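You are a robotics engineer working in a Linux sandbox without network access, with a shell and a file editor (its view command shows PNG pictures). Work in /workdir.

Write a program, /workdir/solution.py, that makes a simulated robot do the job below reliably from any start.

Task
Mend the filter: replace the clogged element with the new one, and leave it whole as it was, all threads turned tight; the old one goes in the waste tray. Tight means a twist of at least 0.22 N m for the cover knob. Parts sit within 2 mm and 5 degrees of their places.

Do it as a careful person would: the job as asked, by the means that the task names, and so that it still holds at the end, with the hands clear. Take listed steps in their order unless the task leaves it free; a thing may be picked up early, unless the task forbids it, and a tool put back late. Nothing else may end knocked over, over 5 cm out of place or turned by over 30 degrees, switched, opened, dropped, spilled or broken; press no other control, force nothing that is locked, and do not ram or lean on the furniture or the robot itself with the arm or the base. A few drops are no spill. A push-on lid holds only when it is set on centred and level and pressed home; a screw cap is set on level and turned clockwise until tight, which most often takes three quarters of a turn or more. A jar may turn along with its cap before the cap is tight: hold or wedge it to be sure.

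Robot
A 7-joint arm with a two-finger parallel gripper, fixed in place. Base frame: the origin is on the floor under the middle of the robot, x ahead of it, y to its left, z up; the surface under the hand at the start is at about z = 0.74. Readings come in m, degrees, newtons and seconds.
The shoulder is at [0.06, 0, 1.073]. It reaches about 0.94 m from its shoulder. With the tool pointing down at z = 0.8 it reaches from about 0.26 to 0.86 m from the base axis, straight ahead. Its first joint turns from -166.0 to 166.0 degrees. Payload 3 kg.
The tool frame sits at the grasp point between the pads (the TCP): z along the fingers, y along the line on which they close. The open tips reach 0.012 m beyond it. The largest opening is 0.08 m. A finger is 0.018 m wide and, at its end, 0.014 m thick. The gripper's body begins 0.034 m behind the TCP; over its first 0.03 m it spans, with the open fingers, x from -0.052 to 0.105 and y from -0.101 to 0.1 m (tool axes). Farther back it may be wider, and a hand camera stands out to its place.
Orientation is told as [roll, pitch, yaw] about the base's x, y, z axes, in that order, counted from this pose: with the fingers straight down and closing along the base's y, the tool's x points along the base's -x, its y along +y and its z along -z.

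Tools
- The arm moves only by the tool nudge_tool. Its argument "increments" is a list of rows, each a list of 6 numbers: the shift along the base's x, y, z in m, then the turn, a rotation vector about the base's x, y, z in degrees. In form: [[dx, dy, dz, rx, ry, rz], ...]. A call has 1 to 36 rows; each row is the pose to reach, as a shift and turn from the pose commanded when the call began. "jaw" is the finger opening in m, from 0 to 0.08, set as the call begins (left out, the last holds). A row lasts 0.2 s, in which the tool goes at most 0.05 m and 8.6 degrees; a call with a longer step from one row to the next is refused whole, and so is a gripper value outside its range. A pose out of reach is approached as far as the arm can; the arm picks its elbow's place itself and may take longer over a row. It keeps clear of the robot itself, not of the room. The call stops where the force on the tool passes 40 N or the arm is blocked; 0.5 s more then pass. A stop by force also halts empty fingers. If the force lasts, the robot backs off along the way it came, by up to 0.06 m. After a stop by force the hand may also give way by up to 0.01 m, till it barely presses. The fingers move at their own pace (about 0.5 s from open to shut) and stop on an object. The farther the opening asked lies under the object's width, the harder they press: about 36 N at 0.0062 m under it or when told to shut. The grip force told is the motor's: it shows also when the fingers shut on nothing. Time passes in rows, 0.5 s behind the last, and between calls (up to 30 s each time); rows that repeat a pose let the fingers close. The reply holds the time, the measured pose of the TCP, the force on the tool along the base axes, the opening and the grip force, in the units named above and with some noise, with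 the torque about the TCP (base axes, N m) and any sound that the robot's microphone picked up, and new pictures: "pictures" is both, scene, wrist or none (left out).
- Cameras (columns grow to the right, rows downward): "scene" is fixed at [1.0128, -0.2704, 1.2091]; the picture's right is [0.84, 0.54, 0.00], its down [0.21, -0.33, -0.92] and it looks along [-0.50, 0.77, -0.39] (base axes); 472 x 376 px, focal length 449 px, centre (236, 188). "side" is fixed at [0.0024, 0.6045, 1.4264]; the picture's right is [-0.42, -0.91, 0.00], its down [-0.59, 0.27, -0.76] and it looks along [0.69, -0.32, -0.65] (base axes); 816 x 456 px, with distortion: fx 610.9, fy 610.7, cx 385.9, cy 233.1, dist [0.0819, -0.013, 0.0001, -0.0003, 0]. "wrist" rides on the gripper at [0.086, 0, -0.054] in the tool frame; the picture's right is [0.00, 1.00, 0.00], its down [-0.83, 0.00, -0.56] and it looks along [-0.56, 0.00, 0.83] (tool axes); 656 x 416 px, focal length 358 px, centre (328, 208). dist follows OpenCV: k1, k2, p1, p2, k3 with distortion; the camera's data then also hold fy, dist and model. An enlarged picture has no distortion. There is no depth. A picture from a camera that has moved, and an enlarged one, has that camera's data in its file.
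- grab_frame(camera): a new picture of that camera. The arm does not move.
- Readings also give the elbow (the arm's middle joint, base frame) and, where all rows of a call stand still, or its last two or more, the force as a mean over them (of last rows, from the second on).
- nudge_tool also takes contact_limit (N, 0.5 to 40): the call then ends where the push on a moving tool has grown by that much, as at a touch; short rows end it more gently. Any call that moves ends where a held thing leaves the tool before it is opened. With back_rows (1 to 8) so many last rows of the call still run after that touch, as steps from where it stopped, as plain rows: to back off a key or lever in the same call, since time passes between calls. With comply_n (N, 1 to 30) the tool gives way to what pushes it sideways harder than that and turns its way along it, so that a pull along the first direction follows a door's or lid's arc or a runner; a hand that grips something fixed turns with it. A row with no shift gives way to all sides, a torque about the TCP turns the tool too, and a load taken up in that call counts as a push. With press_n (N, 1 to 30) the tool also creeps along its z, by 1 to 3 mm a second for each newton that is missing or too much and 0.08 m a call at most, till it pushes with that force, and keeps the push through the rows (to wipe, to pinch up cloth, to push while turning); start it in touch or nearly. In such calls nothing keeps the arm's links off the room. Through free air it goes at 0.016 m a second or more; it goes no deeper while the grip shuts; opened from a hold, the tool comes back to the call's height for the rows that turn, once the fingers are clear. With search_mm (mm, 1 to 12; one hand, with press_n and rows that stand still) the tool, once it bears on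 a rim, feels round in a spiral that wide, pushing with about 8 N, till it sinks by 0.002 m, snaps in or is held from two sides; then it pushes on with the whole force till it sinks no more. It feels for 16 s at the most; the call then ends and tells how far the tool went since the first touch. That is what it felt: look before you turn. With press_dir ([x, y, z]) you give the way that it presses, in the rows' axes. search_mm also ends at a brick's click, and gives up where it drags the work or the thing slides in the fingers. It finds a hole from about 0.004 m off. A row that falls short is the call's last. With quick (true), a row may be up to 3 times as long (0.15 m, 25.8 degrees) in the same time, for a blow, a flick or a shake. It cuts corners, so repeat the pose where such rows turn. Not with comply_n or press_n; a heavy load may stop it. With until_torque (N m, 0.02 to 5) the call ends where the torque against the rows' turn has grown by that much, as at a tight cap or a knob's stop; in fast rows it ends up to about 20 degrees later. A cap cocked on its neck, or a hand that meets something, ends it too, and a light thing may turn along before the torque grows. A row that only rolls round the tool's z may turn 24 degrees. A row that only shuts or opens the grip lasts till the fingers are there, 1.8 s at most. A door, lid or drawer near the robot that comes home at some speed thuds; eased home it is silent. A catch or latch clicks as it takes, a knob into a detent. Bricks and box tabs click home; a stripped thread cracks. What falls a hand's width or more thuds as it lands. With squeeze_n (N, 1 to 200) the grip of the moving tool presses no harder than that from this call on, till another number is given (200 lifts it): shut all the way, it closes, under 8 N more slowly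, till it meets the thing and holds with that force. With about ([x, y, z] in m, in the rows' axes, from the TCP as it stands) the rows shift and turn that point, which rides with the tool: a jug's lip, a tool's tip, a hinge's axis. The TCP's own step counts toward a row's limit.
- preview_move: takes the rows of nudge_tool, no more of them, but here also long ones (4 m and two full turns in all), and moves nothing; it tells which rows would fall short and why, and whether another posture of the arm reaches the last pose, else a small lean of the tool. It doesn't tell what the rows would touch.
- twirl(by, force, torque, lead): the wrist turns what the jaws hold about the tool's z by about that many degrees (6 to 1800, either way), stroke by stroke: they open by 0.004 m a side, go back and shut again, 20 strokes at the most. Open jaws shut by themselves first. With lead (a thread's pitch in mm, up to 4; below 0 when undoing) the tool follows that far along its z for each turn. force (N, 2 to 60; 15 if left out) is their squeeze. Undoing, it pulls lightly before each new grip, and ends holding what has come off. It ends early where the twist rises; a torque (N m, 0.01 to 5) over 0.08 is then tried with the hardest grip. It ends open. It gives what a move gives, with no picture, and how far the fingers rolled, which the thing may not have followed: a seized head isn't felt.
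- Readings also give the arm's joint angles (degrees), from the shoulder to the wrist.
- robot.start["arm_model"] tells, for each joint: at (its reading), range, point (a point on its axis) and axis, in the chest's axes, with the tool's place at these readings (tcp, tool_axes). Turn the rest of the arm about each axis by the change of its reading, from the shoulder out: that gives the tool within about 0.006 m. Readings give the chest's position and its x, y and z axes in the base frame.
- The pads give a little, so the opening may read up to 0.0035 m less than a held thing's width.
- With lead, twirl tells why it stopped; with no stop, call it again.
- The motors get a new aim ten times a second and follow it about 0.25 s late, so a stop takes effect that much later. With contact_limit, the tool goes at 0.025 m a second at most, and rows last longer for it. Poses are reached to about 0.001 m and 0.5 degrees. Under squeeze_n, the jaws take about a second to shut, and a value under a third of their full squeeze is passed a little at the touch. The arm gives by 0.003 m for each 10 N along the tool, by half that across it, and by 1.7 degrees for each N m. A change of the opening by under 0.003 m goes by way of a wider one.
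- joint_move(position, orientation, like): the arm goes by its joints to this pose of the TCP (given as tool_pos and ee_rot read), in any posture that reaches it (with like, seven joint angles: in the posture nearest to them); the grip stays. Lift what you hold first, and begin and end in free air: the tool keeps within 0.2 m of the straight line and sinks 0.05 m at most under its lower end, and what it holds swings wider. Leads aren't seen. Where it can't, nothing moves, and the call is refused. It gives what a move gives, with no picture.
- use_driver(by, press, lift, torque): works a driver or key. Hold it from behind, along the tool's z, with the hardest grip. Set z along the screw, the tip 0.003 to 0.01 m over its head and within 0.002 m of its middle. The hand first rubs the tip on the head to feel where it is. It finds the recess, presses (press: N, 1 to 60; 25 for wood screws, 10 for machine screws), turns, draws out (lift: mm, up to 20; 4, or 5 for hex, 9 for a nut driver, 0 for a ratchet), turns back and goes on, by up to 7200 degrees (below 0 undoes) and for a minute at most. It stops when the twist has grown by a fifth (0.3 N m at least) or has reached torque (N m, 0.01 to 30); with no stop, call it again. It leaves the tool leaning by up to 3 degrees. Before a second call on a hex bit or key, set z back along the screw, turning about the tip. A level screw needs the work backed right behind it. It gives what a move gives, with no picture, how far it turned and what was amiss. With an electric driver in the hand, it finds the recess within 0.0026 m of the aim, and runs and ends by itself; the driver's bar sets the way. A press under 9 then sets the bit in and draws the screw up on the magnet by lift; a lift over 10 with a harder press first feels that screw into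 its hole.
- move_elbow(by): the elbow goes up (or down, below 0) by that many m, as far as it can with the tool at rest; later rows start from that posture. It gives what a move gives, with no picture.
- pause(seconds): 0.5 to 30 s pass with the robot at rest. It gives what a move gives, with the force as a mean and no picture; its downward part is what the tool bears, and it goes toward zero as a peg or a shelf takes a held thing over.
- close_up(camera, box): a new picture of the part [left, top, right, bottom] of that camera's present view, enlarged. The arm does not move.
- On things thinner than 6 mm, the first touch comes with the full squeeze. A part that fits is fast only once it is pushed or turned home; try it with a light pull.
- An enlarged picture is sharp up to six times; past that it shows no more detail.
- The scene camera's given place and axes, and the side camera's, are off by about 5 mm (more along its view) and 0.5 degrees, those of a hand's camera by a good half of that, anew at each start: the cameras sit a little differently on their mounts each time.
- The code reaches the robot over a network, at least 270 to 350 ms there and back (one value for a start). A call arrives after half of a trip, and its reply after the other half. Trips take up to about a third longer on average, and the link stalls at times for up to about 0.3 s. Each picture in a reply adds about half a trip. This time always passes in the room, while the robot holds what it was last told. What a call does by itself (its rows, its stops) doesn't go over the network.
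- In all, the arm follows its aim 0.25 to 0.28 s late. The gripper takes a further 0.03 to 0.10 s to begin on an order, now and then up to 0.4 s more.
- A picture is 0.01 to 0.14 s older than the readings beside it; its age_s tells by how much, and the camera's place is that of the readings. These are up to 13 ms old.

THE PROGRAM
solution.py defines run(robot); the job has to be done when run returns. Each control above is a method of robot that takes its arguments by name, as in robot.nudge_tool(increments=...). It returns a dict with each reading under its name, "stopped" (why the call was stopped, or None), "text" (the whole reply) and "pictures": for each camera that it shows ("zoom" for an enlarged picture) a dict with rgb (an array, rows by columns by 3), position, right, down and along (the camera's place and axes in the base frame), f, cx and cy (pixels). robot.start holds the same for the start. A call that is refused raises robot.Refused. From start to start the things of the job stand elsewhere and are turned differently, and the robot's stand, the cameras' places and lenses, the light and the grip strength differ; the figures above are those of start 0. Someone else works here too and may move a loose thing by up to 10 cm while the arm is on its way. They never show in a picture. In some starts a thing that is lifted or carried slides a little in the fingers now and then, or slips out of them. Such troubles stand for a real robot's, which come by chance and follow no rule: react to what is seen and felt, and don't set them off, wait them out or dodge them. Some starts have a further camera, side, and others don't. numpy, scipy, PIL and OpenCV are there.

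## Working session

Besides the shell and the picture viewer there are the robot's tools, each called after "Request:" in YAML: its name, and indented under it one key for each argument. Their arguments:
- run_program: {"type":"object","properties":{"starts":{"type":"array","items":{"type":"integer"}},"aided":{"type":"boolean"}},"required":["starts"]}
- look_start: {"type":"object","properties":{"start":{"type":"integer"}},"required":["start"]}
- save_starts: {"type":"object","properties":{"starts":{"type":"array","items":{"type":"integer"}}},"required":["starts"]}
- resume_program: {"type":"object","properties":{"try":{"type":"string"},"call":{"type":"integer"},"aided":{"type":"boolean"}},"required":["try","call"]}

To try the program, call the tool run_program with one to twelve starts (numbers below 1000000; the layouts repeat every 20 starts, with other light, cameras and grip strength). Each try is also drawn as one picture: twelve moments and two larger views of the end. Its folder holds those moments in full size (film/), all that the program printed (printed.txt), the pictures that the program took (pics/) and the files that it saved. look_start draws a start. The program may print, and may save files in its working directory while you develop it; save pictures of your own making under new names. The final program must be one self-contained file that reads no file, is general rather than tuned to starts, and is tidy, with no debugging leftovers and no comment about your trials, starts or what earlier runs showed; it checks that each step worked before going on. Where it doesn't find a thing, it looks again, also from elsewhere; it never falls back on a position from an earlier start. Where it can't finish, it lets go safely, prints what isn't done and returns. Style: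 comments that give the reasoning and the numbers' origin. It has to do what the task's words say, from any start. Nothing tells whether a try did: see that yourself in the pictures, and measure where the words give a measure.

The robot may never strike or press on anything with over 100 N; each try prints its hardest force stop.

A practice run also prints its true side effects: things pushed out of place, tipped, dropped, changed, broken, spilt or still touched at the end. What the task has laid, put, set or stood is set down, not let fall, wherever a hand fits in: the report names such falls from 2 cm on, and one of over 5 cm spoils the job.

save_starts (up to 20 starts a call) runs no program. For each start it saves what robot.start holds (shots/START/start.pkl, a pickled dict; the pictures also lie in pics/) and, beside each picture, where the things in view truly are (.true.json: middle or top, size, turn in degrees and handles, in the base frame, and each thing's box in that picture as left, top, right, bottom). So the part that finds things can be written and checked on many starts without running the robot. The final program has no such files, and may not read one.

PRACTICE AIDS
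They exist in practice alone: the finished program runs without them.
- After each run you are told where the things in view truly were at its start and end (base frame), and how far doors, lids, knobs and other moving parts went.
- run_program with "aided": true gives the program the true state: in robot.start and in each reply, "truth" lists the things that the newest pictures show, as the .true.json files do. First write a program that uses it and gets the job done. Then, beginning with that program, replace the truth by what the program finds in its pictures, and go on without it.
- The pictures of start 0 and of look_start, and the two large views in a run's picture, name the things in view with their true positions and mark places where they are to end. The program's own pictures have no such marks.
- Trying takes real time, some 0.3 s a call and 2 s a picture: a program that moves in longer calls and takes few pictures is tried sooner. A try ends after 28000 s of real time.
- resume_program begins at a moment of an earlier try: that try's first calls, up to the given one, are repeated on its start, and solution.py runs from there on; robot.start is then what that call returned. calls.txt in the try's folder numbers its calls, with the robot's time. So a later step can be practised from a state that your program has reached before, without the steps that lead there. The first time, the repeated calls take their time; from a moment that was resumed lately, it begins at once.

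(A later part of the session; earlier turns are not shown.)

View /workdir/start0/pics/000_scene.png

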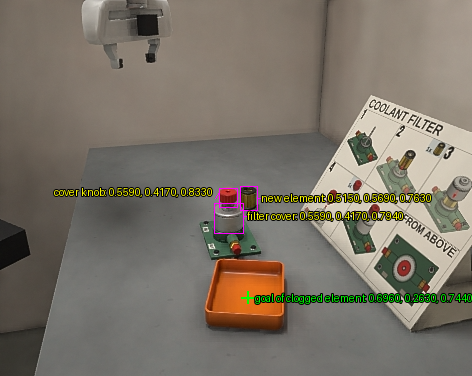

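```bash
cd /workdir && ls runs runs/013_start3 | head -60; grep -n "" runs/013_start3/log.txt | sed -n 1,330p | cut -c1-200
```

```text
runs:
002_start0
003_start0
004_start0
005_start0
006_start0
007_start0
008_start0
009_start0
009_start1
009_start10
009_start11
009_start12
009_start13
009_start2
009_start3
009_start5
009_start7
009_start8
009_start9
010_start1
011_start3
012_start3
013_start3

runs/013_start3:
calls.txt
film
film.png
log.txt
n_001.pkl
n_002.pkl
n_003.pkl
n_004.pkl
n_005.pkl
n_006.pkl
n_007.pkl
n_008.pkl
n_009.pkl
n_010.pkl
n_011.pkl
n_012.pkl
n_013.pkl
n_014.pkl
n_015.pkl
n_016.pkl
n_017.pkl
n_018.pkl
n_019.pkl
n_020.pkl
n_021.pkl
n_022.pkl
n_023.pkl
n_024.pkl
n_025.pkl
n_026.pkl
n_027.pkl
n_028.pkl
n_029.pkl
n_030.pkl
1:   #1 nudge 12  3.2 [493.6, -42.0, 1061.4] [0.0, -0.2, -5.0] F [-0.5, -0.5, 0.1] w 0.0801  
2:> measure_filter  [588.4, -51.0, 740.0] #2
3:  near 1 knob [591.0, -50.6, 826.3] tilt 0.0@0 q 0.83 moved [2.6, 0.4, -6.7] err [1.0, -0.6, -6.7] tilt 0
4:  near 2 cover [592.4, -50.8, 784.7] tilt 0.0@0 q 0.62 moved [3.9, 0.2, -9.3] err [2.4, -0.8, -9.3] tilt 0
5:   #3 nudge 6  6.4 [594.0, -51.9, 916.1] [0.1, -0.1, -0.1] F [0.1, 0.1, 1.1] w 0.0801  
6:  near 3 knob [590.8, -50.9, 827.7] tilt 0.0@0 q 0.85 moved [2.4, 0.1, -5.3] err [0.8, -0.9, -5.3] tilt 0
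7:  near 4 cover [590.2, -50.8, 789.9] tilt 0.0@0 q 0.61 moved [1.8, 0.2, -4.1] err [0.2, -0.8, -4.1] tilt 0
8:   #5 nudge 11  10.6 [593.5, -45.9, 910.0] [0.1, 0.1, 70.0] F [0.3, 0.3, 0.1] w 0.0801  
9:  near 5 knob [591.4, -47.9, 828.4] tilt 0.0@0 q 0.76 moved [-0.0, 2.8, 0.7] err [1.4, 2.1, -4.6] tilt 0
10:  near 6 cover [591.1, -48.4, 790.3] tilt 0.0@0 q 0.64 moved [-0.3, 2.3, 1.5] err [1.1, 1.6, -3.7] tilt 0
11:   #7 nudge 22  17.1 [591.1, -54.3, 910.6] [0.2, -0.2, -70.1] F [0.4, 0.5, 0.2] w 0.0801  
12:  near 7 knob [590.5, -49.2, 828.6] tilt 0.0@0 q 0.84 moved [1.7, -0.4, 0.2] err [0.5, 0.8, -4.4] tilt 0
13:  near 8 cover [590.3, -48.9, 789.9] tilt 0.0@0 q 0.57 moved [1.5, -0.2, 0.6] err [0.3, 1.1, -4.1] tilt 0
14:   #9 nudge 13  22.6 [540.1, -48.2, 896.9] [-0.1, -35.0, 0.2] F [0.0, -0.1, 0.1] w 0.0801  
15:  near 9 knob [588.8, -48.2, 830.5] tilt 0.0@0 q 0.73 moved [-1.8, 0.5, 1.8] err [-1.2, 1.8, -2.5] tilt 0
16:  near 10 cover [591.7, -48.1, 790.1] tilt 0.0@0 q 0.78 moved [1.1, 0.6, 0.4] err [1.7, 1.9, -3.9] tilt 0
17:< measure_filter (True, [590.6, -48.5, 737.1], [1.1, -3.2, -3.0], [-0.9, 0.69, -0.18], -0.0, [[819.0, -214.0, 740.0], [812.0, 198.0, 740.0]])
18:> search new element [590.6, -48.5, 737.1] #10
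19:   #11 nudge 6  28.5 [525.8, -49.2, 965.0] [-0.2, -0.1, 0.1] F [0.5, -0.5, -0.1] w 0.0801  
20:> guesses new element  0.7  #12
21:< guesses ['[572.3, 173.9, 761.1] tilt 0.5@-124', '[578.7, 184.1, 750.9] tilt 4.6@97']
22:> confirm new element   #12
23:   #13 nudge 9  32.4 [572.4, 174.6, 886.4] [0.0, 0.3, 49.9] F [0.0, -0.9, 0.4] w 0.0801  
24:  near 11 new element [571.5, 168.1, 760.3] tilt 0.8@-78 q 0.76 moved [-0.8, -5.8, -0.8] err [-2.5, 1.1, -2.7] tilt 0
25:  near 12 new element [571.5, 168.1, 760.3] tilt 0.7@-79 q 0.75 moved [-7.2, -16.0, 9.4] err [-2.5, 1.1, -2.7] tilt 0
26:   #15 nudge 16  37.9 [574.2, 173.1, 887.3] [-0.1, 0.1, -50.3] F [-0.3, -0.4, -0.3] w 0.0801  
27:  near 13 new element [574.6, 169.2, 760.0] tilt 0.6@-168 q 0.79 moved [2.3, -4.6, -1.2] err [0.6, 2.2, -3.0] tilt 0
28:  near 14 new element [574.6, 169.2, 759.9] tilt 0.6@-169 q 0.80 moved [-4.1, -14.9, 9.1] err [0.6, 2.2, -3.1] tilt 0
29:< confirm None
30:> guesses new element  0.7  #16
31:< guesses ['[569.6, 170.0, 764.9] tilt 1.2@31', '[570.9, 171.7, 763.5] tilt 4.6@-123', '[568.3, 165.7, 772.1] tilt 87.5@62']
32:> confirm new element   #16
33:   #17 nudge 8  42.8 [570.9, 169.8, 887.4] [-0.1, 0.0, 0.1] F [-0.1, -0.3, -0.4] w 0.0801  
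34:  near 15 new element [573.0, 169.5, 759.7] tilt 0.7@-109 q 0.78 moved [3.4, -0.4, -5.2] err [-1.0, 2.5, -3.3] tilt 0
35:  near 16 new element [573.0, 169.6, 759.7] tilt 0.9@-102 q 0.78 moved [2.0, -2.1, -3.7] err [-1.0, 2.6, -3.3] tilt 0
36:  near 17 new element None q 0.00 moved None 
37:< confirm [571.6, 169.8, 762.4] tilt 2.1@-179
38:< search [571.6, 169.8, 762.4] tilt 2.1@-179
39:> find_tray #18
40:   #19 nudge 8  47.0 [526.9, -48.6, 965.4] [0.0, -0.1, 0.1] F [-0.2, -0.4, -0.3] w 0.0801  
41:   #21 nudge 10  50.4 [627.9, -327.3, 946.0] [0.0, 0.0, 0.1] F [-0.1, 0.7, 1.3] w 0.0801  
42:< find_tray (array([ 0.66275144, -0.37847811,  0.73711255]), 121.40763282775879)
43:> put_aside knob #22
44:   #23 nudge 10  53.9 [591.6, -47.0, 934.9] [-0.3, -0.1, 0.0] F [-0.3, 0.0, 0.1] w 0.0801  
45:  near 18 knob [588.7, -47.6, 830.0] tilt 0.9@-91 q 0.84 moved [-1.9, 0.8, -0.1] err [-1.3, 2.4, -3.0] tilt 0
46:> grasp knob [588.7, -47.6, 830.0] tilt 0.9@-91 #24
47:> plan_grip knob [588.7, -47.6, 830.0] tilt 0.9@-91 #24
48:< plan_grip (-0.02591705322265625, 0, np.float64(0.056400000000000006))
49:   #25 nudge 3 {'jaw': np.float64(0.056400000000000006)} 56.3 [591.7, -47.2, 934.9] [-0.1, -0.1, 0.0] F [-0.1, -0.6, -0.2] w 0.0562  
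50:   #26 nudge 2  57.6 [588.3, -47.2, 887.7] [-0.2, 0.0, 0.1] F [0.1, 0.5, 0.6] w 0.0562  
51:   #27 nudge 5 {'contact_limit': 4} 59.5 [588.9, -48.0, 867.2] [-0.1, 0.0, 0.1] F [-0.1, -0.6, -0.2] w 0.0562  
52:   #28 nudge 4 {'contact_limit': 4} 61.2 [589.0, -48.0, 848.1] [-0.1, -0.1, 0.1] F [-1.3, 0.0, -0.2] w 0.0562  
53:   #29 nudge 3 {'contact_limit': 4} 62.6 [588.5, -48.6, 837.4] [-0.1, -0.1, 0.1] F [0.2, 0.1, 0.5] w 0.0562  
54:  near 19 knob [587.6, -48.6, 831.2] tilt 0.8@-112 q 0.72 moved [-1.0, -1.0, 1.2] err [-2.4, 1.4, -1.8] tilt 0
55:   #31 nudge 5 {'jaw': 0, 'squeeze_n': 30} 65.5 [587.9, -50.0, 837.4] [-0.3, 0.0, -0.2] F [-2.1, -4.6, 0.2] w 0.0356  
56:  near 20 knob [587.3, -48.8, 831.5] tilt 0.7@-122 q 0.79 moved [-0.4, -0.2, 0.3] err [-2.7, 1.2, -1.5] tilt 0
57:< grasp True
58:> unscrew #32
59:   #33 twirl 0 {'by': -1800, 'force': 30, 'lead': -1.25} 131.4 [589.8, -50.5, 841.1] [-0.3, -0.5, -129.6] F [-0.1, -0.7, -0.1] w 0.0544  ['fingers rolled: -950.0']
60:   #34 twirl 0 {'by': -1800, 'force': 30, 'lead': -1.25} 204.5 [590.2, -50.0, 844.2] [0.5, -0.2, -139.3] F [0.1, 0.7, 0.1] w 0.0544  ['fingers rolled: -890.0']
61:   #35 twirl 0 {'by': -1800, 'force': 30, 'lead': -1.25} 249.1 [589.4, -50.5, 851.0] [-0.3, 0.2, -138.9] F [-1.0, 0.6, -0.9] w 0.0355 it has come off its thread and is still held ['fingers rolled: 
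62:   #36 nudge 5 {'jaw': 0, 'squeeze_n': 30} 251.0 [589.4, -50.5, 851.0] [-0.3, 0.2, -138.9] F [0.4, 0.8, -1.2] w 0.0355  
63:< unscrew True
64:   #37 nudge 2 {'contact_limit': 12} 252.7 [589.5, -49.7, 873.2] [-0.2, 0.2, -138.9] F [-0.7, -0.2, -0.7] w 0.0355  
65:  near 21 knob [592.0, -48.5, 866.6] tilt 1.5@88 q 0.85 moved [2.4, 1.2, 0.4] err [2.0, 1.5, -1.4] tilt 1
66:   #39 preview short
67:   #40 preview short
68:   #41 preview short
69:   #42 preview short
70:   #43 preview short
71:   #44 preview short
72:   #45 preview short
73:   #46 preview short
74:   #47 preview short
75:   #48 preview short
76:   #49 preview short
77:   #50 preview short
78:   #51 preview short
79:   #52 preview short
80:   #53 preview short
81:   #54 preview short
82:> set_down [455.5, -128.4, 737.1] 90.0 0.0 #55
83:   #56 nudge 21  264.8 [455.6, -126.4, 873.1] [0.0, 0.0, 90.1] F [0.1, -1.2, -1.1] w 0.0355  
84:  near 22 knob [454.2, -128.3, 866.7] tilt 1.9@-32 q 0.89 moved [-0.7, 0.7, 0.2] err [-1.8, -2.3, -1.3] tilt 1
85:   #58 nudge 20 {'contact_limit': 4} 270.6 [456.3, -126.2, 773.7] [0.1, 0.1, 90.3] F [0.6, 0.2, 0.0] w 0.0355  
86:  near 23 knob [454.5, -128.4, 767.5] tilt 1.7@-29 q 0.84 moved [-0.4, -0.2, 0.1] err [-1.5, -2.4, -1.5] tilt 1
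87:   #60 nudge 11 {'contact_limit': 4} 274.2 [456.1, -126.4, 760.1] [0.0, 0.1, 90.2] F [-1.0, -0.6, 0.4] w 0.0355 stopped in row 9: the force on the tool changed by as much as was asked; the commande
88:  near 24 knob [454.8, -129.3, 754.0] tilt 1.6@-12 q 0.84 moved [0.5, -0.8, 0.1] err [-1.2, -2.3, -1.0] tilt 1
89:   #62 nudge 3 {'jaw': np.float64(0.056400000000000006)} 276.7 [456.1, -126.4, 760.1] [0.0, 0.1, 90.2] F [-0.6, -0.3, -0.6] w 0.0564  
90:< set_down True
91:   #63 nudge 9  279.4 [456.1, -125.0, 887.0] [0.0, 0.1, 90.3] F [-0.1, -0.2, -0.6] w 0.0564  
92:   #64 nudge 14  283.0 [456.6, -129.5, 887.2] [-0.1, 0.0, -0.1] F [-0.5, 0.5, 0.7] w 0.0564  
93:  near 25 knob [454.1, -123.5, 753.1] tilt 1.6@-62 q 0.86 moved [-0.8, 5.8, -0.9] err [-1.9, 2.5, -1.9] tilt 0
94:< put_aside True
95:> put_aside cover #65
96:   #66 nudge 6  286.0 [591.8, -47.8, 895.1] [-0.2, 0.2, 0.0] F [-0.9, -1.3, 0.0] w 0.0564  
97:  near 26 cover [588.6, -47.5, 791.8] tilt 1.0@-135 q 0.82 moved [-2.0, 0.9, 0.7] err [-1.4, 2.5, -2.2] tilt 0
98:> grasp cover [588.6, -47.5, 791.8] tilt 1.0@-135 #67
99:> plan_grip cover [588.6, -47.5, 791.8] tilt 1.0@-135 #67
100:< plan_grip (-0.02591705322265625, 0, 0.08)
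101:   #68 nudge 3 {'jaw': 0.08} 288.7 [591.4, -48.1, 895.1] [-0.1, 0.0, 0.0] F [-0.6, 0.1, 0.1] w 0.0793  
102:   #69 nudge 1  289.7 [589.1, -47.2, 887.3] [-0.1, 0.0, 0.0] F [0.6, 0.3, -0.5] w 0.0793  
103:   #70 nudge 12 {'contact_limit': 4} 293.0 [588.2, -48.7, 831.6] [-0.1, 0.0, 0.0] F [-0.1, 0.9, -0.5] w 0.0793  
104:   #71 nudge 4 {'contact_limit': 4} 294.6 [588.7, -47.6, 814.5] [-0.1, 0.0, 0.0] F [0.2, -0.3, -0.5] w 0.0793  
105:   #72 nudge 3 {'contact_limit': 4} 296.1 [588.8, -47.9, 801.9] [-0.1, 0.0, 0.0] F [0.7, -0.8, 0.1] w 0.0793  
106:  near 27 cover [587.7, -48.5, 792.3] tilt 0.9@-136 q 0.88 moved [-0.9, -0.9, 0.5] err [-2.3, 1.5, -1.7] tilt 0
107:   #74 nudge 5 {'jaw': 0, 'squeeze_n': 30} 299.2 [588.4, -49.5, 801.7] [-0.1, 0.0, -0.3] F [-0.5, -3.7, 0.2] w 0.0595  
108:  near 28 cover [587.0, -47.6, 792.5] tilt 1.0@-115 q 0.87 moved [-0.7, 0.9, 0.2] err [-3.0, 2.4, -1.5] tilt 0
109:< grasp True
110:   #76 nudge 6 {'contact_limit': 12} 304.3 [588.1, -47.2, 884.3] [-0.1, 0.1, -0.3] F [-0.1, 0.7, -2.4] w 0.0595  
111:  near 29 cover [587.3, -45.5, 875.0] tilt 1.0@-128 q 0.81 moved [0.6, -0.2, -0.0] err [-2.7, 1.5, -2.0] tilt 0
112:> set_down [455.6, -8.4, 737.1] -0.0 0.0 #78
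113:   #79 nudge 5  307.5 [456.4, -11.6, 885.1] [-0.1, 0.0, -0.3] F [0.5, 0.1, -2.2] w 0.0595  
114:  near 30 cover [455.7, -9.7, 876.2] tilt 1.0@-133 q 0.85 moved [0.1, 0.2, 0.3] err [-2.3, 1.3, -1.8] tilt 0
115:   #81 nudge 20 {'contact_limit': 4} 313.2 [456.3, -9.6, 785.2] [0.2, -0.3, 0.2] F [0.3, -0.9, -1.1] w 0.0595  
116:  near 31 cover [455.4, -7.9, 776.1] tilt 1.4@-131 q 0.89 moved [-0.2, -0.3, -0.2] err [-2.6, 2.1, -1.9] tilt 1
117:   #83 nudge 10 {'contact_limit': 4} 316.9 [456.6, -10.4, 771.9] [0.1, -0.3, 0.2] F [0.7, -0.6, 0.3] w 0.0595 stopped in row 9: the force on the tool changed by as much as was asked; the commanded
118:  near 32 cover [455.6, -8.8, 762.5] tilt 1.3@-135 q 0.90 moved [-0.1, -0.1, -0.3] err [-2.4, 1.2, -1.5] tilt 0
119:   #85 nudge 3 {'jaw': 0.08} 319.5 [456.5, -10.4, 771.9] [0.1, -0.2, 0.2] F [0.7, -0.9, -0.2] w 0.0801  
120:< set_down True
121:   #86 nudge 8  322.0 [456.4, -9.9, 887.6] [0.1, 0.0, 0.2] F [0.3, -1.1, -0.2] w 0.0801  
122:   #87 nudge 1  323.1 [456.9, -8.2, 887.3] [0.0, 0.0, 0.2] F [0.0, -0.4, 0.9] w 0.0801  
123:  near 33 cover [456.9, -7.7, 761.1] tilt 1.1@-141 q 0.81 moved [1.3, 1.1, -1.4] err [-1.1, 2.3, -2.9] tilt 0
124:< put_aside True
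125:> discard #88
126:   #89 nudge 5  325.8 [592.7, -48.6, 886.5] [0.0, 0.2, 0.2] F [-0.5, 0.2, 0.5] w 0.0801  
127:  near 34 clogged element None q 0.00 moved None 
128:> search clogged element [590.6, -48.5, 774.1] #90
129:   #91 nudge 4  328.3 [525.4, -48.6, 964.7] [0.1, -0.1, 0.3] F [0.6, 0.0, -0.6] w 0.0801  
130:> guesses clogged element  0.7  #92
131:< guesses ['[591.9, -46.0, 772.6] tilt 1.2@172', '[591.5, -46.0, 773.0] tilt 1.0@172', '[591.3, -45.8, 773.2] tilt 179.1@30']
132:> confirm clogged element   #92
133:   #93 nudge 8  332.3 [592.8, -45.3, 886.9] [0.2, -0.2, 49.9] F [-1.0, 0.0, 0.2] w 0.0801  
134:  near 35 clogged element [587.4, -48.6, 774.2] tilt 1.4@-62 q 0.68 moved [-4.5, -2.6, 1.5] err [-2.6, 1.4, -2.8] tilt 0
135:  near 36 clogged element [587.4, -48.6, 774.1] tilt 1.5@-63 q 0.69 moved [-4.1, -2.6, 1.1] err [-2.6, 1.4, -2.9] tilt 0
136:  near 37 clogged element [587.3, -48.7, 774.2] tilt 178.6@121 q 0.70 moved [-4.0, -2.8, 1.0] err [-2.7, 1.3, -2.8] tilt 0
137:   #95 nudge 16  338.2 [592.7, -47.1, 886.6] [0.3, 0.0, -50.2] F [0.4, 0.3, -0.3] w 0.0801  
138:  near 38 clogged element [590.9, -47.2, 774.3] tilt 1.5@-161 q 0.68 moved [-0.9, -1.2, 1.6] err [0.9, 2.8, -2.7] tilt 0
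139:  near 39 clogged element [591.0, -47.3, 774.2] tilt 1.6@-163 q 0.68 moved [-0.5, -1.2, 1.2] err [1.0, 2.7, -2.8] tilt 0
140:  near 40 clogged element [590.9, -47.2, 774.3] tilt 178.5@19 q 0.69 moved [-0.4, -1.4, 1.1] err [0.9, 2.8, -2.7] tilt 0
141:< confirm [589.8, -46.3, 775.5] tilt 1.2@-69
142:< search [589.8, -46.3, 775.5] tilt 1.2@-69
143:> grasp clogged element [589.8, -46.3, 775.5] tilt 1.2@-69 #96
144:> plan_grip clogged element [589.8, -46.3, 775.5] tilt 1.2@-69 #96
145:< plan_grip (-0.02591705322265625, 0, np.float64(0.06))
146:   #97 nudge 3 {'jaw': np.float64(0.06)} 341.5 [592.7, -47.1, 886.6] [0.2, 0.0, -50.0] F [0.1, -0.1, 0.4] w 0.0602  
147:   #98 nudge 8  344.0 [589.3, -46.7, 887.3] [0.2, -0.1, 0.2] F [-1.1, 0.4, -0.5] w 0.0602  
148:   #99 nudge 12 {'contact_limit': 4} 347.2 [590.0, -46.1, 831.4] [0.2, -0.1, 0.0] F [-0.3, 0.1, 0.0] w 0.0602  
149:   #100 nudge 4 {'contact_limit': 4} 348.9 [590.3, -47.3, 811.6] [0.2, -0.1, 0.0] F [1.5, 0.2, -0.9] w 0.0602  
150:   #101 nudge 3 {'contact_limit': 4} 350.4 [590.3, -46.6, 800.0] [0.2, -0.1, 0.0] F [0.1, -0.1, -0.9] w 0.0602  
151:  near 41 clogged element [588.0, -48.5, 775.0] tilt 0.9@-140 q 0.80 moved [-1.8, -2.2, -0.5] err [-2.0, 1.5, -2.0] tilt 0
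152:   #103 nudge 2 {'contact_limit': 4} 352.5 [587.8, -48.5, 800.0] [0.2, -0.1, 0.0] F [0.3, -0.5, -0.2] w 0.0602  
153:   #104 nudge 5 {'jaw': 0, 'squeeze_n': 30} 354.6 [587.8, -49.0, 800.5] [0.1, -0.2, -0.1] F [0.7, 0.4, 0.7] w 0.0392  
154:  near 42 clogged element [587.8, -47.5, 775.4] tilt 1.0@151 q 0.75 moved [-0.2, 1.0, 0.4] err [-2.2, 1.5, -1.6] tilt 1
155:< grasp True
156:   #106 nudge 7 {'contact_limit': 12} 360.4 [587.8, -48.8, 899.2] [0.1, -0.2, -0.1] F [-0.5, -0.5, -0.5] w 0.0392  
157:  near 43 clogged element [587.4, -47.3, 874.0] tilt 0.7@135 q 0.81 moved [-0.4, -0.0, -0.1] err [-2.6, 1.7, -2.0] tilt 1
158:> find_tray #107
159:   #108 nudge 12  364.7 [598.3, -378.5, 963.9] [0.2, -0.2, 0.0] F [-0.3, 0.2, -0.8] w 0.0392  
160:< find_tray (array([ 0.66258985, -0.37781513,  0.73711255]), 121.1490650177002)
161:> set_down [662.6, -377.8, 741.1] -29.7 0.0 #114
162:   #115 nudge 5  369.1 [661.5, -379.0, 900.1] [0.0, -0.1, -29.5] F [0.0, 0.4, 0.0] w 0.0392  
163:  near 44 clogged element None q 0.00 moved None 
164:  near 45 clogged element None q 0.00 moved None 
165:   #117 nudge 20 {'contact_limit': 4} 375.2 [662.9, -379.2, 804.1] [0.0, -0.1, -29.5] F [0.3, -0.9, -1.3] w 0.0392  
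166:  near 46 clogged element [662.5, -378.2, 779.2] tilt 0.8@98 q 0.82 moved [-0.8, -0.4, 0.3] err [-1.5, 2.8, -1.8] tilt 1
167:   #119 nudge 10 {'contact_limit': 4} 378.7 [662.2, -378.3, 790.5] [0.0, -0.1, -29.5] F [-0.3, 0.0, 0.1] w 0.0392 stopped in row 9: the force on the tool changed by as much as was asked; the comma
< truncated lines 228-232 >
...e 7  383.5 [661.4, -379.7, 886.3] [0.1, -0.1, -29.5] F [-0.6, -0.9, -0.3] w 0.0602  
173:   #123 nudge 5  385.4 [598.7, -378.0, 965.1] [0.2, 0.0, 0.2] F [0.4, 0.5, -0.6] w 0.0602  
174:< find_tray (array([ 0.66242391, -0.3778975 ,  0.73711255]), 121.12074851989746)
175:   #125 nudge 4  387.8 [664.0, -377.2, 887.2] [0.2, 0.2, 0.0] F [-0.1, 0.2, 0.0] w 0.0602  
176:  near 48 clogged element [662.9, -377.1, 763.3] tilt 0.9@-127 q 0.77 moved [0.7, 0.1, -2.4] err [-1.1, 2.9, -3.7] tilt 0
177:< discard True
178:> fit new element #126
179:   #127 nudge 19  393.4 [573.3, 169.9, 887.3] [0.0, 0.1, -0.1] F [0.5, -0.4, 0.0] w 0.0602  
180:  near 49 new element [572.9, 169.6, 759.9] tilt 0.6@-122 q 0.77 moved [1.2, -0.2, -2.5] err [-1.1, 2.6, -3.1] tilt 0
181:> take new element [572.9, 169.6, 759.9] tilt 0.6@-122 #128
182:> grasp new element [572.9, 169.6, 759.9] tilt 0.6@-122 #128
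183:> plan_grip new element [572.9, 169.6, 759.9] tilt 0.6@-122 #128
184:< plan_grip (np.float64(-0.02591705322265625), 0, np.float64(0.06))
185:   #130 nudge 1  395.8 [573.2, 169.7, 887.3] [0.2, 0.1, 0.0] F [-0.4, 0.1, 0.1] w 0.0602  
186:   #131 nudge 16 {'contact_limit': 4} 399.9 [572.1, 169.4, 810.6] [0.2, 0.1, 0.0] F [-0.3, 0.9, -0.5] w 0.0602  
187:   #132 nudge 4 {'contact_limit': 4} 401.5 [572.4, 169.0, 793.2] [0.2, 0.1, 0.0] F [-0.6, 0.2, -0.2] w 0.0602  
188:   #133 nudge 3 {'contact_limit': 4} 403.0 [572.8, 169.5, 780.9] [0.2, 0.1, 0.0] F [0.6, -0.2, 0.2] w 0.0602  
189:  near 50 new element [571.2, 168.7, 761.3] tilt 0.8@-125 q 0.87 moved [-1.7, -0.9, 1.4] err [-2.8, 1.7, -1.7] tilt 0
190:   #135 nudge 2 {'contact_limit': 4} 405.1 [571.3, 168.3, 782.6] [0.2, 0.1, 0.0] F [0.8, 0.7, -0.2] w 0.0602  
191:   #136 nudge 5 {'jaw': 0, 'squeeze_n': 30} 407.2 [571.1, 168.3, 782.4] [0.2, 0.1, 0.0] F [-0.3, 0.1, -0.4] w 0.0387  
192:  near 51 new element [571.0, 169.9, 761.5] tilt 1.1@-117 q 0.85 moved [-0.1, 1.3, 0.2] err [-3.0, 1.9, -1.5] tilt 0
193:< grasp True
194:   #138 nudge 8 {'contact_limit': 12} 413.8 [571.3, 167.7, 895.1] [0.2, 0.1, 0.0] F [-0.1, 0.4, -0.1] w 0.0387  
195:  near 52 new element [571.7, 169.5, 874.3] tilt 1.2@-119 q 0.83 moved [0.5, 0.2, 0.1] err [-2.3, 1.5, -1.7] tilt 0
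196:< take True
197:> lower_onto_stud new element #139
198:   #140 nudge 8  417.1 [586.3, -49.3, 895.1] [0.2, 0.1, 0.0] F [0.5, -0.3, 0.7] w 0.0387  
199:  near 53 new element [586.7, -47.2, 874.6] tilt 1.1@-119 q 0.83 moved [0.0, 0.3, 0.3] err [-2.3, 1.8, -1.4] tilt 0
200:   #142 nudge 16 {'contact_limit': 4} 422.0 [587.9, -49.3, 834.7] [0.2, 0.1, 0.0] F [-0.2, 0.5, -0.4] w 0.0387  
201:   #143 nudge 2 {'contact_limit': 4} 423.3 [587.5, -48.5, 829.4] [0.2, 0.1, 0.0] F [0.4, -0.1, -1.0] w 0.0387  
202:  near 54 new element [587.3, -46.8, 808.8] tilt 1.0@-114 q 0.80 moved [-0.6, -0.4, -0.1] err [-2.7, 2.2, -1.2] tilt 0
203:   #145 nudge 1 {'contact_limit': 4} 425.4 [588.2, -49.1, 825.8] [0.2, 0.1, 0.0] F [-0.1, 0.3, -0.5] w 0.0387  
204:   #146 nudge 1 {'contact_limit': 4} 426.5 [588.2, -49.1, 823.3] [0.2, 0.1, 0.0] F [0.0, -0.5, -0.1] w 0.0387  
205:   #147 nudge 13 {'contact_limit': 4} 430.4 [587.9, -49.7, 799.8] [0.2, 0.1, 0.0] F [0.0, 0.2, -0.5] w 0.0387 stopped in row 13: the force on the tool changed by as much as was asked; the commande
206:  near 55 new element [588.5, -47.8, 778.8] tilt 1.2@-128 q 0.80 moved [0.8, 0.2, -0.5] err [-1.5, 2.2, -2.2] tilt 0
207:< lower_onto_stud True
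208:   #149 nudge 3 {'jaw': np.float64(0.06)} 433.1 [588.0, -49.8, 799.8] [0.2, 0.1, 0.0] F [0.2, 0.5, -0.2] w 0.06  
209:   #150 nudge 6  435.2 [587.9, -48.6, 887.1] [0.2, 0.1, 0.0] F [-0.1, -0.3, -0.1] w 0.06  
210:   #151 nudge 1  436.2 [589.7, -47.6, 887.0] [0.1, 0.1, 0.0] F [0.0, -0.2, 0.1] w 0.06  
211:  near 56 new element None q 0.00 moved None 
212:> search new element [588.5, -47.8, 778.8] #152
213:   #153 nudge 4  438.8 [524.6, -48.5, 964.8] [0.3, 0.0, 0.0] F [0.8, -0.3, 0.3] w 0.06  
214:> guesses new element  0.7  #154
215:< guesses ['[590.5, -45.4, 773.3] tilt 0.6@-95', '[590.4, -45.4, 773.4] tilt 0.7@-96', '[600.1, -50.5, 765.8] tilt 17.6@135']
216:> confirm new element   #154
217:   #155 nudge 8  443.0 [591.0, -44.1, 886.9] [0.3, 0.2, 50.0] F [0.0, -0.2, -0.7] w 0.06  
218:  near 57 new element [587.2, -48.5, 774.6] tilt 0.9@-83 q 0.66 moved [-3.3, -3.1, 1.3] err [-2.8, 1.5, -2.4] tilt 0
219:  near 58 new element [587.2, -48.5, 774.6] tilt 0.9@-80 q 0.66 moved [-3.3, -3.1, 1.2] err [-2.8, 1.5, -2.4] tilt 0
220:  near 59 new element [597.9, -49.7, 758.2] tilt 17.0@130 q 0.55 moved [-2.2, 0.8, -7.6] err [7.9, 0.3, -18.8] tilt 0
221:   #157 nudge 16  448.8 [591.3, -46.4, 887.4] [0.1, 0.0, -50.1] F [0.5, 0.5, -0.8] w 0.06  
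222:  near 60 new element [590.5, -48.0, 773.7] tilt 0.9@148 q 0.70 moved [0.1, -2.5, 0.4] err [0.5, 2.0, -3.3] tilt 0
223:  near 61 new element [590.5, -48.0, 773.7] tilt 0.9@148 q 0.70 moved [0.1, -2.6, 0.3] err [0.5, 2.0, -3.3] tilt 0
224:  near 62 new element [590.5, -47.9, 773.7] tilt 0.9@149 q 0.70 moved [-9.6, 2.5, 7.9] err [0.5, 2.1, -3.3] tilt 0
225:< confirm [589.5, -46.0, 775.7] tilt 1.9@-90
226:< search [589.5, -46.0, 775.7] tilt 1.9@-90
227:< fit False
228:> fit new element #158
229:   #159 nudge 8  453.0 [590.9, -45.7, 886.9] [0.0, 0.0, 0.1] F [0.1, 0.1, -0.3] w 0.06  
230:  near 63 new element [587.2, -47.0, 774.8] tilt 1.4@-32 q 0.71 moved [-2.3, -1.0, -0.9] err [-2.8, 3.0, -2.2] tilt 0
231:> take new element [587.2, -47.0, 774.8] tilt 1.4@-32 #160
232:> grasp new element [587.2, -47.0, 774.8] tilt 1.4@-32 #160
233:> plan_grip new element [587.2, -47.0, 774.8] tilt 1.4@-32 #160
234:< plan_grip (-0.02591705322265625, 0, np.float64(0.06))
235:   #161 nudge 1  455.0 [587.7, -47.3, 887.6] [0.0, -0.1, -0.1] F [-0.6, 0.2, 0.5] w 0.06  
236:   #162 nudge 12 {'contact_limit': 4} 458.3 [588.5, -47.4, 830.3] [0.0, 0.0, -0.1] F [0.1, 1.5, 0.0] w 0.06  
237:   #163 nudge 4 {'contact_limit': 4} 459.9 [587.7, -47.1, 811.9] [0.0, 0.0, -0.1] F [1.3, 0.3, -0.1] w 0.06  
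238:   #164 nudge 3 {'contact_limit': 4} 461.4 [587.3, -47.5, 800.3] [0.0, 0.0, -0.1] F [0.4, 0.4, -0.1] w 0.06  
239:  near 64 new element [587.7, -48.0, 774.8] tilt 1.0@-142 q 0.85 moved [0.5, -1.0, 0.0] err [-2.3, 2.0, -2.2] tilt 0
240:   #166 nudge 5 {'jaw': 0, 'squeeze_n': 30} 464.3 [587.3, -47.7, 800.5] [0.0, 0.0, -0.1] F [-0.5, -0.1, -0.7] w 0.0393  
241:  near 65 new element [588.0, -47.0, 776.1] tilt 3.0@86 q 0.80 moved [0.3, 1.0, 1.3] err [-2.0, 2.0, -1.9] tilt 4
242:< grasp True
243:   #168 nudge 7 {'contact_limit': 12} 470.1 [587.2, -47.7, 899.2] [0.0, 0.0, -0.1] F [-0.2, 0.4, 0.0] w 0.0393  
244:  near 66 new element [587.7, -47.1, 875.0] tilt 2.9@84 q 0.82 moved [-0.2, -0.1, 0.2] err [-2.3, 1.9, -1.0] tilt 4
245:< take True
246:> lower_onto_stud new element #169
247:   #170 nudge 1  472.1 [587.2, -47.4, 899.1] [0.0, 0.0, -0.1] F [0.1, -0.8, -0.8] w 0.0393  
248:  near 67 new element [587.7, -47.0, 874.9] tilt 2.9@84 q 0.80 moved [-0.0, -0.2, 0.0] err [-2.3, 2.0, -1.1] tilt 4
249:   #172 nudge 16 {'contact_limit': 4} 477.2 [587.6, -47.6, 839.0] [0.0, 0.0, -0.1] F [0.3, 0.0, -0.6] w 0.0393  
250:   #173 nudge 2 {'contact_limit': 4} 478.4 [587.6, -47.8, 833.4] [0.0, 0.0, -0.1] F [-0.9, 0.3, 0.2] w 0.0393  
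251:  near 68 new element [587.7, -47.0, 809.4] tilt 2.7@81 q 0.83 moved [-0.3, 0.4, 0.2] err [-2.3, 2.0, -1.6] tilt 4
252:   #175 nudge 2 {'contact_limit': 4} 480.6 [587.5, -47.4, 829.8] [0.0, 0.0, -0.1] F [-0.2, -0.6, 0.8] w 0.0393  
253:   #176 nudge 1 {'contact_limit': 4} 481.7 [587.5, -49.2, 826.8] [0.0, 0.0, -0.1] F [-0.2, 1.0, -1.0] w 0.0393  
254:   #177 nudge 14 {'contact_limit': 4} 485.5 [587.4, -48.5, 800.1] [0.0, 0.0, -0.1] F [-0.4, 0.3, -0.4] w 0.0389 stopped in row 14: the force on the tool changed by as much as was asked; the comman
255:  near 69 new element [588.8, -47.2, 776.2] tilt 1.9@103 q 0.79 moved [1.2, 0.5, 0.0] err [-1.2, 1.8, -1.8] tilt 2
256:< lower_onto_stud True
257:   #179 nudge 3 {'jaw': np.float64(0.06)} 488.1 [587.5, -48.5, 800.2] [0.0, 0.0, -0.1] F [-1.1, 0.3, -0.6] w 0.0601  
258:   #180 nudge 6  490.1 [588.1, -48.0, 887.5] [0.0, 0.0, -0.1] F [-0.5, 0.1, -0.1] w 0.0601  
259:   #181 nudge 1  491.2 [590.3, -47.6, 887.7] [0.0, 0.0, -0.1] F [0.2, 0.2, 0.2] w 0.0601  
260:  near 70 new element [588.9, -47.5, 774.1] tilt 0.8@-86 q 0.71 moved [0.1, -0.2, -2.0] err [-1.1, 2.5, -2.9] tilt 0
261:< fit True
262:> fit cover #182
263:   #183 nudge 5  493.9 [458.1, -7.2, 886.5] [0.0, -0.2, -0.1] F [-0.3, 0.6, -0.6] w 0.0601  
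264:  near 71 cover [457.0, -7.8, 761.2] tilt 1.3@-150 q 0.82 moved [0.0, -0.1, 0.1] err [-1.0, 2.2, -2.8] tilt 0
265:> take cover [457.0, -7.8, 761.2] tilt 1.3@-150 #184
266:> grasp cover [457.0, -7.8, 761.2] tilt 1.3@-150 #184
267:> plan_grip cover [457.0, -7.8, 761.2] tilt 1.3@-150 #184
268:< plan_grip (np.float64(-0.02591705322265625), 0, 0.08)
269:   #186 nudge 3 {'jaw': 0.08} 497.0 [458.6, -7.2, 886.5] [0.0, 0.0, -0.1] F [0.5, 0.8, 0.2] w 0.0799  
270:   #187 nudge 1  498.1 [456.7, -7.6, 887.5] [0.0, 0.0, -0.1] F [0.0, 1.0, -0.1] w 0.0799  
271:   #188 nudge 18 {'contact_limit': 4} 502.6 [456.4, -9.0, 801.7] [0.0, 0.0, -0.1] F [0.4, 0.6, 0.5] w 0.0799  
272:   #189 nudge 4 {'contact_limit': 4} 504.3 [456.4, -8.0, 783.6] [0.0, 0.0, -0.1] F [0.4, -0.9, -0.1] w 0.0799  
273:   #190 nudge 3 {'contact_limit': 4} 505.8 [457.8, -7.6, 771.4] [0.0, 0.0, -0.1] F [0.0, -0.7, -0.5] w 0.0799  
274:  near 72 cover [455.4, -9.0, 762.2] tilt 1.0@-141 q 0.92 moved [-1.6, -1.1, 1.0] err [-2.6, 1.0, -1.8] tilt 0
275:   #192 nudge 2 {'contact_limit': 4} 508.0 [454.7, -9.5, 771.3] [0.0, 0.0, -0.1] F [0.3, 0.3, 0.0] w 0.0799  
276:   #193 nudge 5 {'jaw': 0, 'squeeze_n': 30} 510.1 [454.9, -9.5, 771.3] [0.0, 0.0, -0.1] F [0.2, 0.0, -0.5] w 0.0596  
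277:  near 73 cover [455.2, -8.0, 762.2] tilt 0.9@-143 q 0.90 moved [-0.2, 1.0, 0.1] err [-2.8, 1.0, -1.8] tilt 0
278:< grasp True
279:   #195 nudge 8 {'contact_limit': 12} 516.3 [455.3, -8.8, 885.4] [0.0, 0.0, -0.1] F [0.1, 1.1, -1.5] w 0.0596  
280:  near 74 cover [455.5, -7.4, 876.6] tilt 0.9@-140 q 0.85 moved [-0.1, -0.1, 0.3] err [-2.5, 1.6, -1.4] tilt 0
281:< take True
282:> lower_onto_stud cover #196
283:   #197 nudge 5  519.2 [587.2, -48.2, 885.3] [-0.1, 0.0, -0.1] F [-0.4, -0.1, 0.0] w 0.0596  
284:  near 75 cover [587.7, -46.8, 876.1] tilt 0.9@-136 q 0.83 moved [0.3, 0.0, -0.4] err [-2.3, 1.2, -1.9] tilt 0
285:   #199 nudge 10 {'contact_limit': 4} 523.0 [586.1, -49.8, 846.3] [-0.1, 0.0, -0.2] F [0.3, -0.4, -2.3] w 0.0596  
286:   #200 nudge 2 {'contact_limit': 4} 524.2 [586.4, -49.3, 841.3] [0.0, 0.0, -0.1] F [-0.3, -0.1, -1.1] w 0.0596  
287:  near 76 cover [586.7, -47.7, 832.5] tilt 0.9@-131 q 0.83 moved [-0.2, 0.1, 0.4] err [-2.3, 1.3, -1.5] tilt 0
288:   #202 nudge 2 {'contact_limit': 4} 526.5 [586.7, -49.0, 837.1] [0.0, 0.0, -0.1] F [-1.0, 1.0, -1.6] w 0.0596  
289:   #203 nudge 1 {'contact_limit': 4} 527.5 [586.4, -49.5, 834.3] [0.0, 0.0, -0.1] F [0.2, -1.2, -1.6] w 0.0596  
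290:   #204 nudge 18 {'contact_limit': 4} 532.2 [587.2, -49.6, 801.2] [0.0, 0.0, -0.1] F [-0.5, 0.1, 0.8] w 0.0596 stopped in row 18: the force on the tool changed by as much as was asked; the command
291:  near 77 cover [587.5, -48.2, 792.3] tilt 0.9@-138 q 0.87 moved [0.0, -0.1, -0.2] err [-2.5, 1.8, -1.7] tilt 0
292:< lower_onto_stud True
293:   #206 nudge 3 {'jaw': 0.08} 534.8 [587.1, -49.6, 801.2] [0.0, 0.0, -0.1] F [0.7, -0.4, -0.8] w 0.08  
294:   #207 nudge 6  536.9 [587.4, -48.6, 887.7] [0.0, 0.0, -0.1] F [0.1, 0.2, 0.3] w 0.08  
295:   #208 nudge 1  538.0 [588.7, -47.4, 896.9] [0.0, 0.0, -0.1] F [0.0, -0.7, -0.6] w 0.08  
296:  near 78 cover [588.7, -47.0, 791.9] tilt 1.1@-137 q 0.82 moved [1.2, 1.1, -0.4] err [-1.3, 3.0, -2.1] tilt 0
297:< fit False
298:> fit cover #209
299:   #210 nudge 1  540.1 [589.8, -46.7, 896.7] [0.0, 0.0, -0.1] F [-0.1, 0.5, -0.8] w 0.08  
300:  near 79 cover [588.8, -47.1, 791.8] tilt 1.1@-137 q 0.82 moved [0.1, -0.0, -0.1] err [-1.2, 2.9, -2.2] tilt 0
301:> take cover [588.8, -47.1, 791.8] tilt 1.1@-137 #211
302:> grasp cover [588.8, -47.1, 791.8] tilt 1.1@-137 #211
303:> plan_grip cover [588.8, -47.1, 791.8] tilt 1.1@-137 #211
304:< plan_grip (-0.02591705322265625, 0, 0.08)
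305:   #212 nudge 1  542.2 [588.6, -46.9, 886.9] [0.0, 0.0, -0.1] F [-0.1, -0.5, 0.1] w 0.08  
306:   #213 nudge 12 {'contact_limit': 4} 545.5 [589.1, -48.0, 831.4] [0.0, 0.0, -0.1] F [0.2, -0.4, 0.4] w 0.08  
307:   #214 nudge 4 {'contact_limit': 4} 547.1 [588.3, -47.7, 813.6] [0.0, 0.0, -0.1] F [0.0, 0.3, 0.2] w 0.08  
308:   #215 nudge 3 {'contact_limit': 4} 548.6 [588.9, -46.9, 802.4] [0.0, 0.0, -0.1] F [0.2, -0.1, -1.4] w 0.08  
309:  near 80 cover [587.7, -48.0, 792.2] tilt 0.9@-134 q 0.87 moved [-1.0, -1.0, 0.4] err [-2.3, 2.0, -1.8] tilt 0
310:   #217 nudge 1 {'contact_limit': 4} 550.6 [587.6, -47.8, 802.5] [0.0, 0.0, -0.1] F [0.7, -1.1, 0.3] w 0.08  
311:   #218 nudge 5 {'jaw': 0, 'squeeze_n': 30} 552.7 [587.4, -49.6, 802.2] [0.0, 0.0, -0.1] F [-0.2, -3.2, 0.3] w 0.0596  
312:  near 81 cover [587.5, -47.9, 792.4] tilt 0.9@-138 q 0.85 moved [-0.2, 0.1, 0.2] err [-2.5, 2.1, -1.6] tilt 0
313:< grasp True
314:   #220 nudge 6 {'contact_limit': 12} 557.9 [587.6, -48.5, 885.4] [0.0, 0.0, -0.1] F [0.4, 0.6, -0.5] w 0.0596  
315:  near 82 cover [587.6, -46.9, 875.3] tilt 0.9@-133 q 0.81 moved [-0.1, -0.1, -0.3] err [-2.4, 2.1, -1.7] tilt 0
316:< take True
317:> lower_onto_stud cover #221
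318:   #222 nudge 1  559.8 [587.7, -48.4, 885.2] [0.0, 0.0, 0.0] F [-0.2, -1.1, -0.8] w 0.0596  
319:  near 83 cover [587.6, -46.9, 875.2] tilt 0.9@-133 q 0.81 moved [-0.1, -0.1, 0.1] err [-2.4, 2.1, -1.8] tilt 0
320:   #224 nudge 10 {'contact_limit': 4} 563.7 [586.5, -49.4, 847.4] [0.0, 0.0, 0.0] F [0.5, 0.2, -0.5] w 0.0596  
321:   #225 nudge 2 {'contact_limit': 4} 564.9 [587.0, -48.7, 842.1] [0.0, 0.0, 0.0] F [-0.6, 0.0, -0.9] w 0.0596  
322:  near 84 cover [586.9, -47.7, 832.2] tilt 0.8@-130 q 0.82 moved [0.0, -0.5, 0.1] err [-3.1, 1.3, -1.8] tilt 0
323:   #227 nudge 1 {'contact_limit': 4} 567.0 [587.2, -48.8, 838.4] [0.0, 0.0, 0.0] F [0.7, -0.7, -1.8] w 0.0596  
324:   #228 nudge 1 {'contact_limit': 4} 568.0 [587.0, -49.0, 836.1] [0.0, 0.0, 0.0] F [0.4, -0.3, -0.9] w 0.0596  
325:   #229 nudge 19 {'contact_limit': 4} 569.9 [587.2, -49.3, 829.4] [0.0, 0.0, 0.0] F [0.0, -0.5, -0.7] w 0.0596 stopped in row 5: the force on the tool changed by as much as was asked; the commande
326:   #230 nudge 8 {'press_n': 8, 'comply_n': 2} 572.3 [587.2, -49.5, 808.5] [0.0, 0.0, 0.0] F [0.0, 0.1, -1.2] w 0.0596  
327:   #231 nudge 3 {'press_n': 10, 'search_mm': 4} 578.4 [587.6, -50.2, 802.4] [0.0, -0.1, -0.1] F [0.4, 0.5, -0.6] w 0.0596 stopped in row 3: it sank and bears again, or is held from two sides; the 
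328:  near 85 cover [588.0, -48.5, 792.1] tilt 0.8@-138 q 0.86 moved [0.5, 0.7, -0.3] err [-2.0, 1.5, -1.9] tilt 0
329:< lower_onto_stud True
330:   #233 nudge 3 {'jaw': 0.08} 581.1 [587.7, -50.2, 802.4] [0.0, 0.0, 0.0] F [0.3, 0.0, -0.6] w 0.0798  
```

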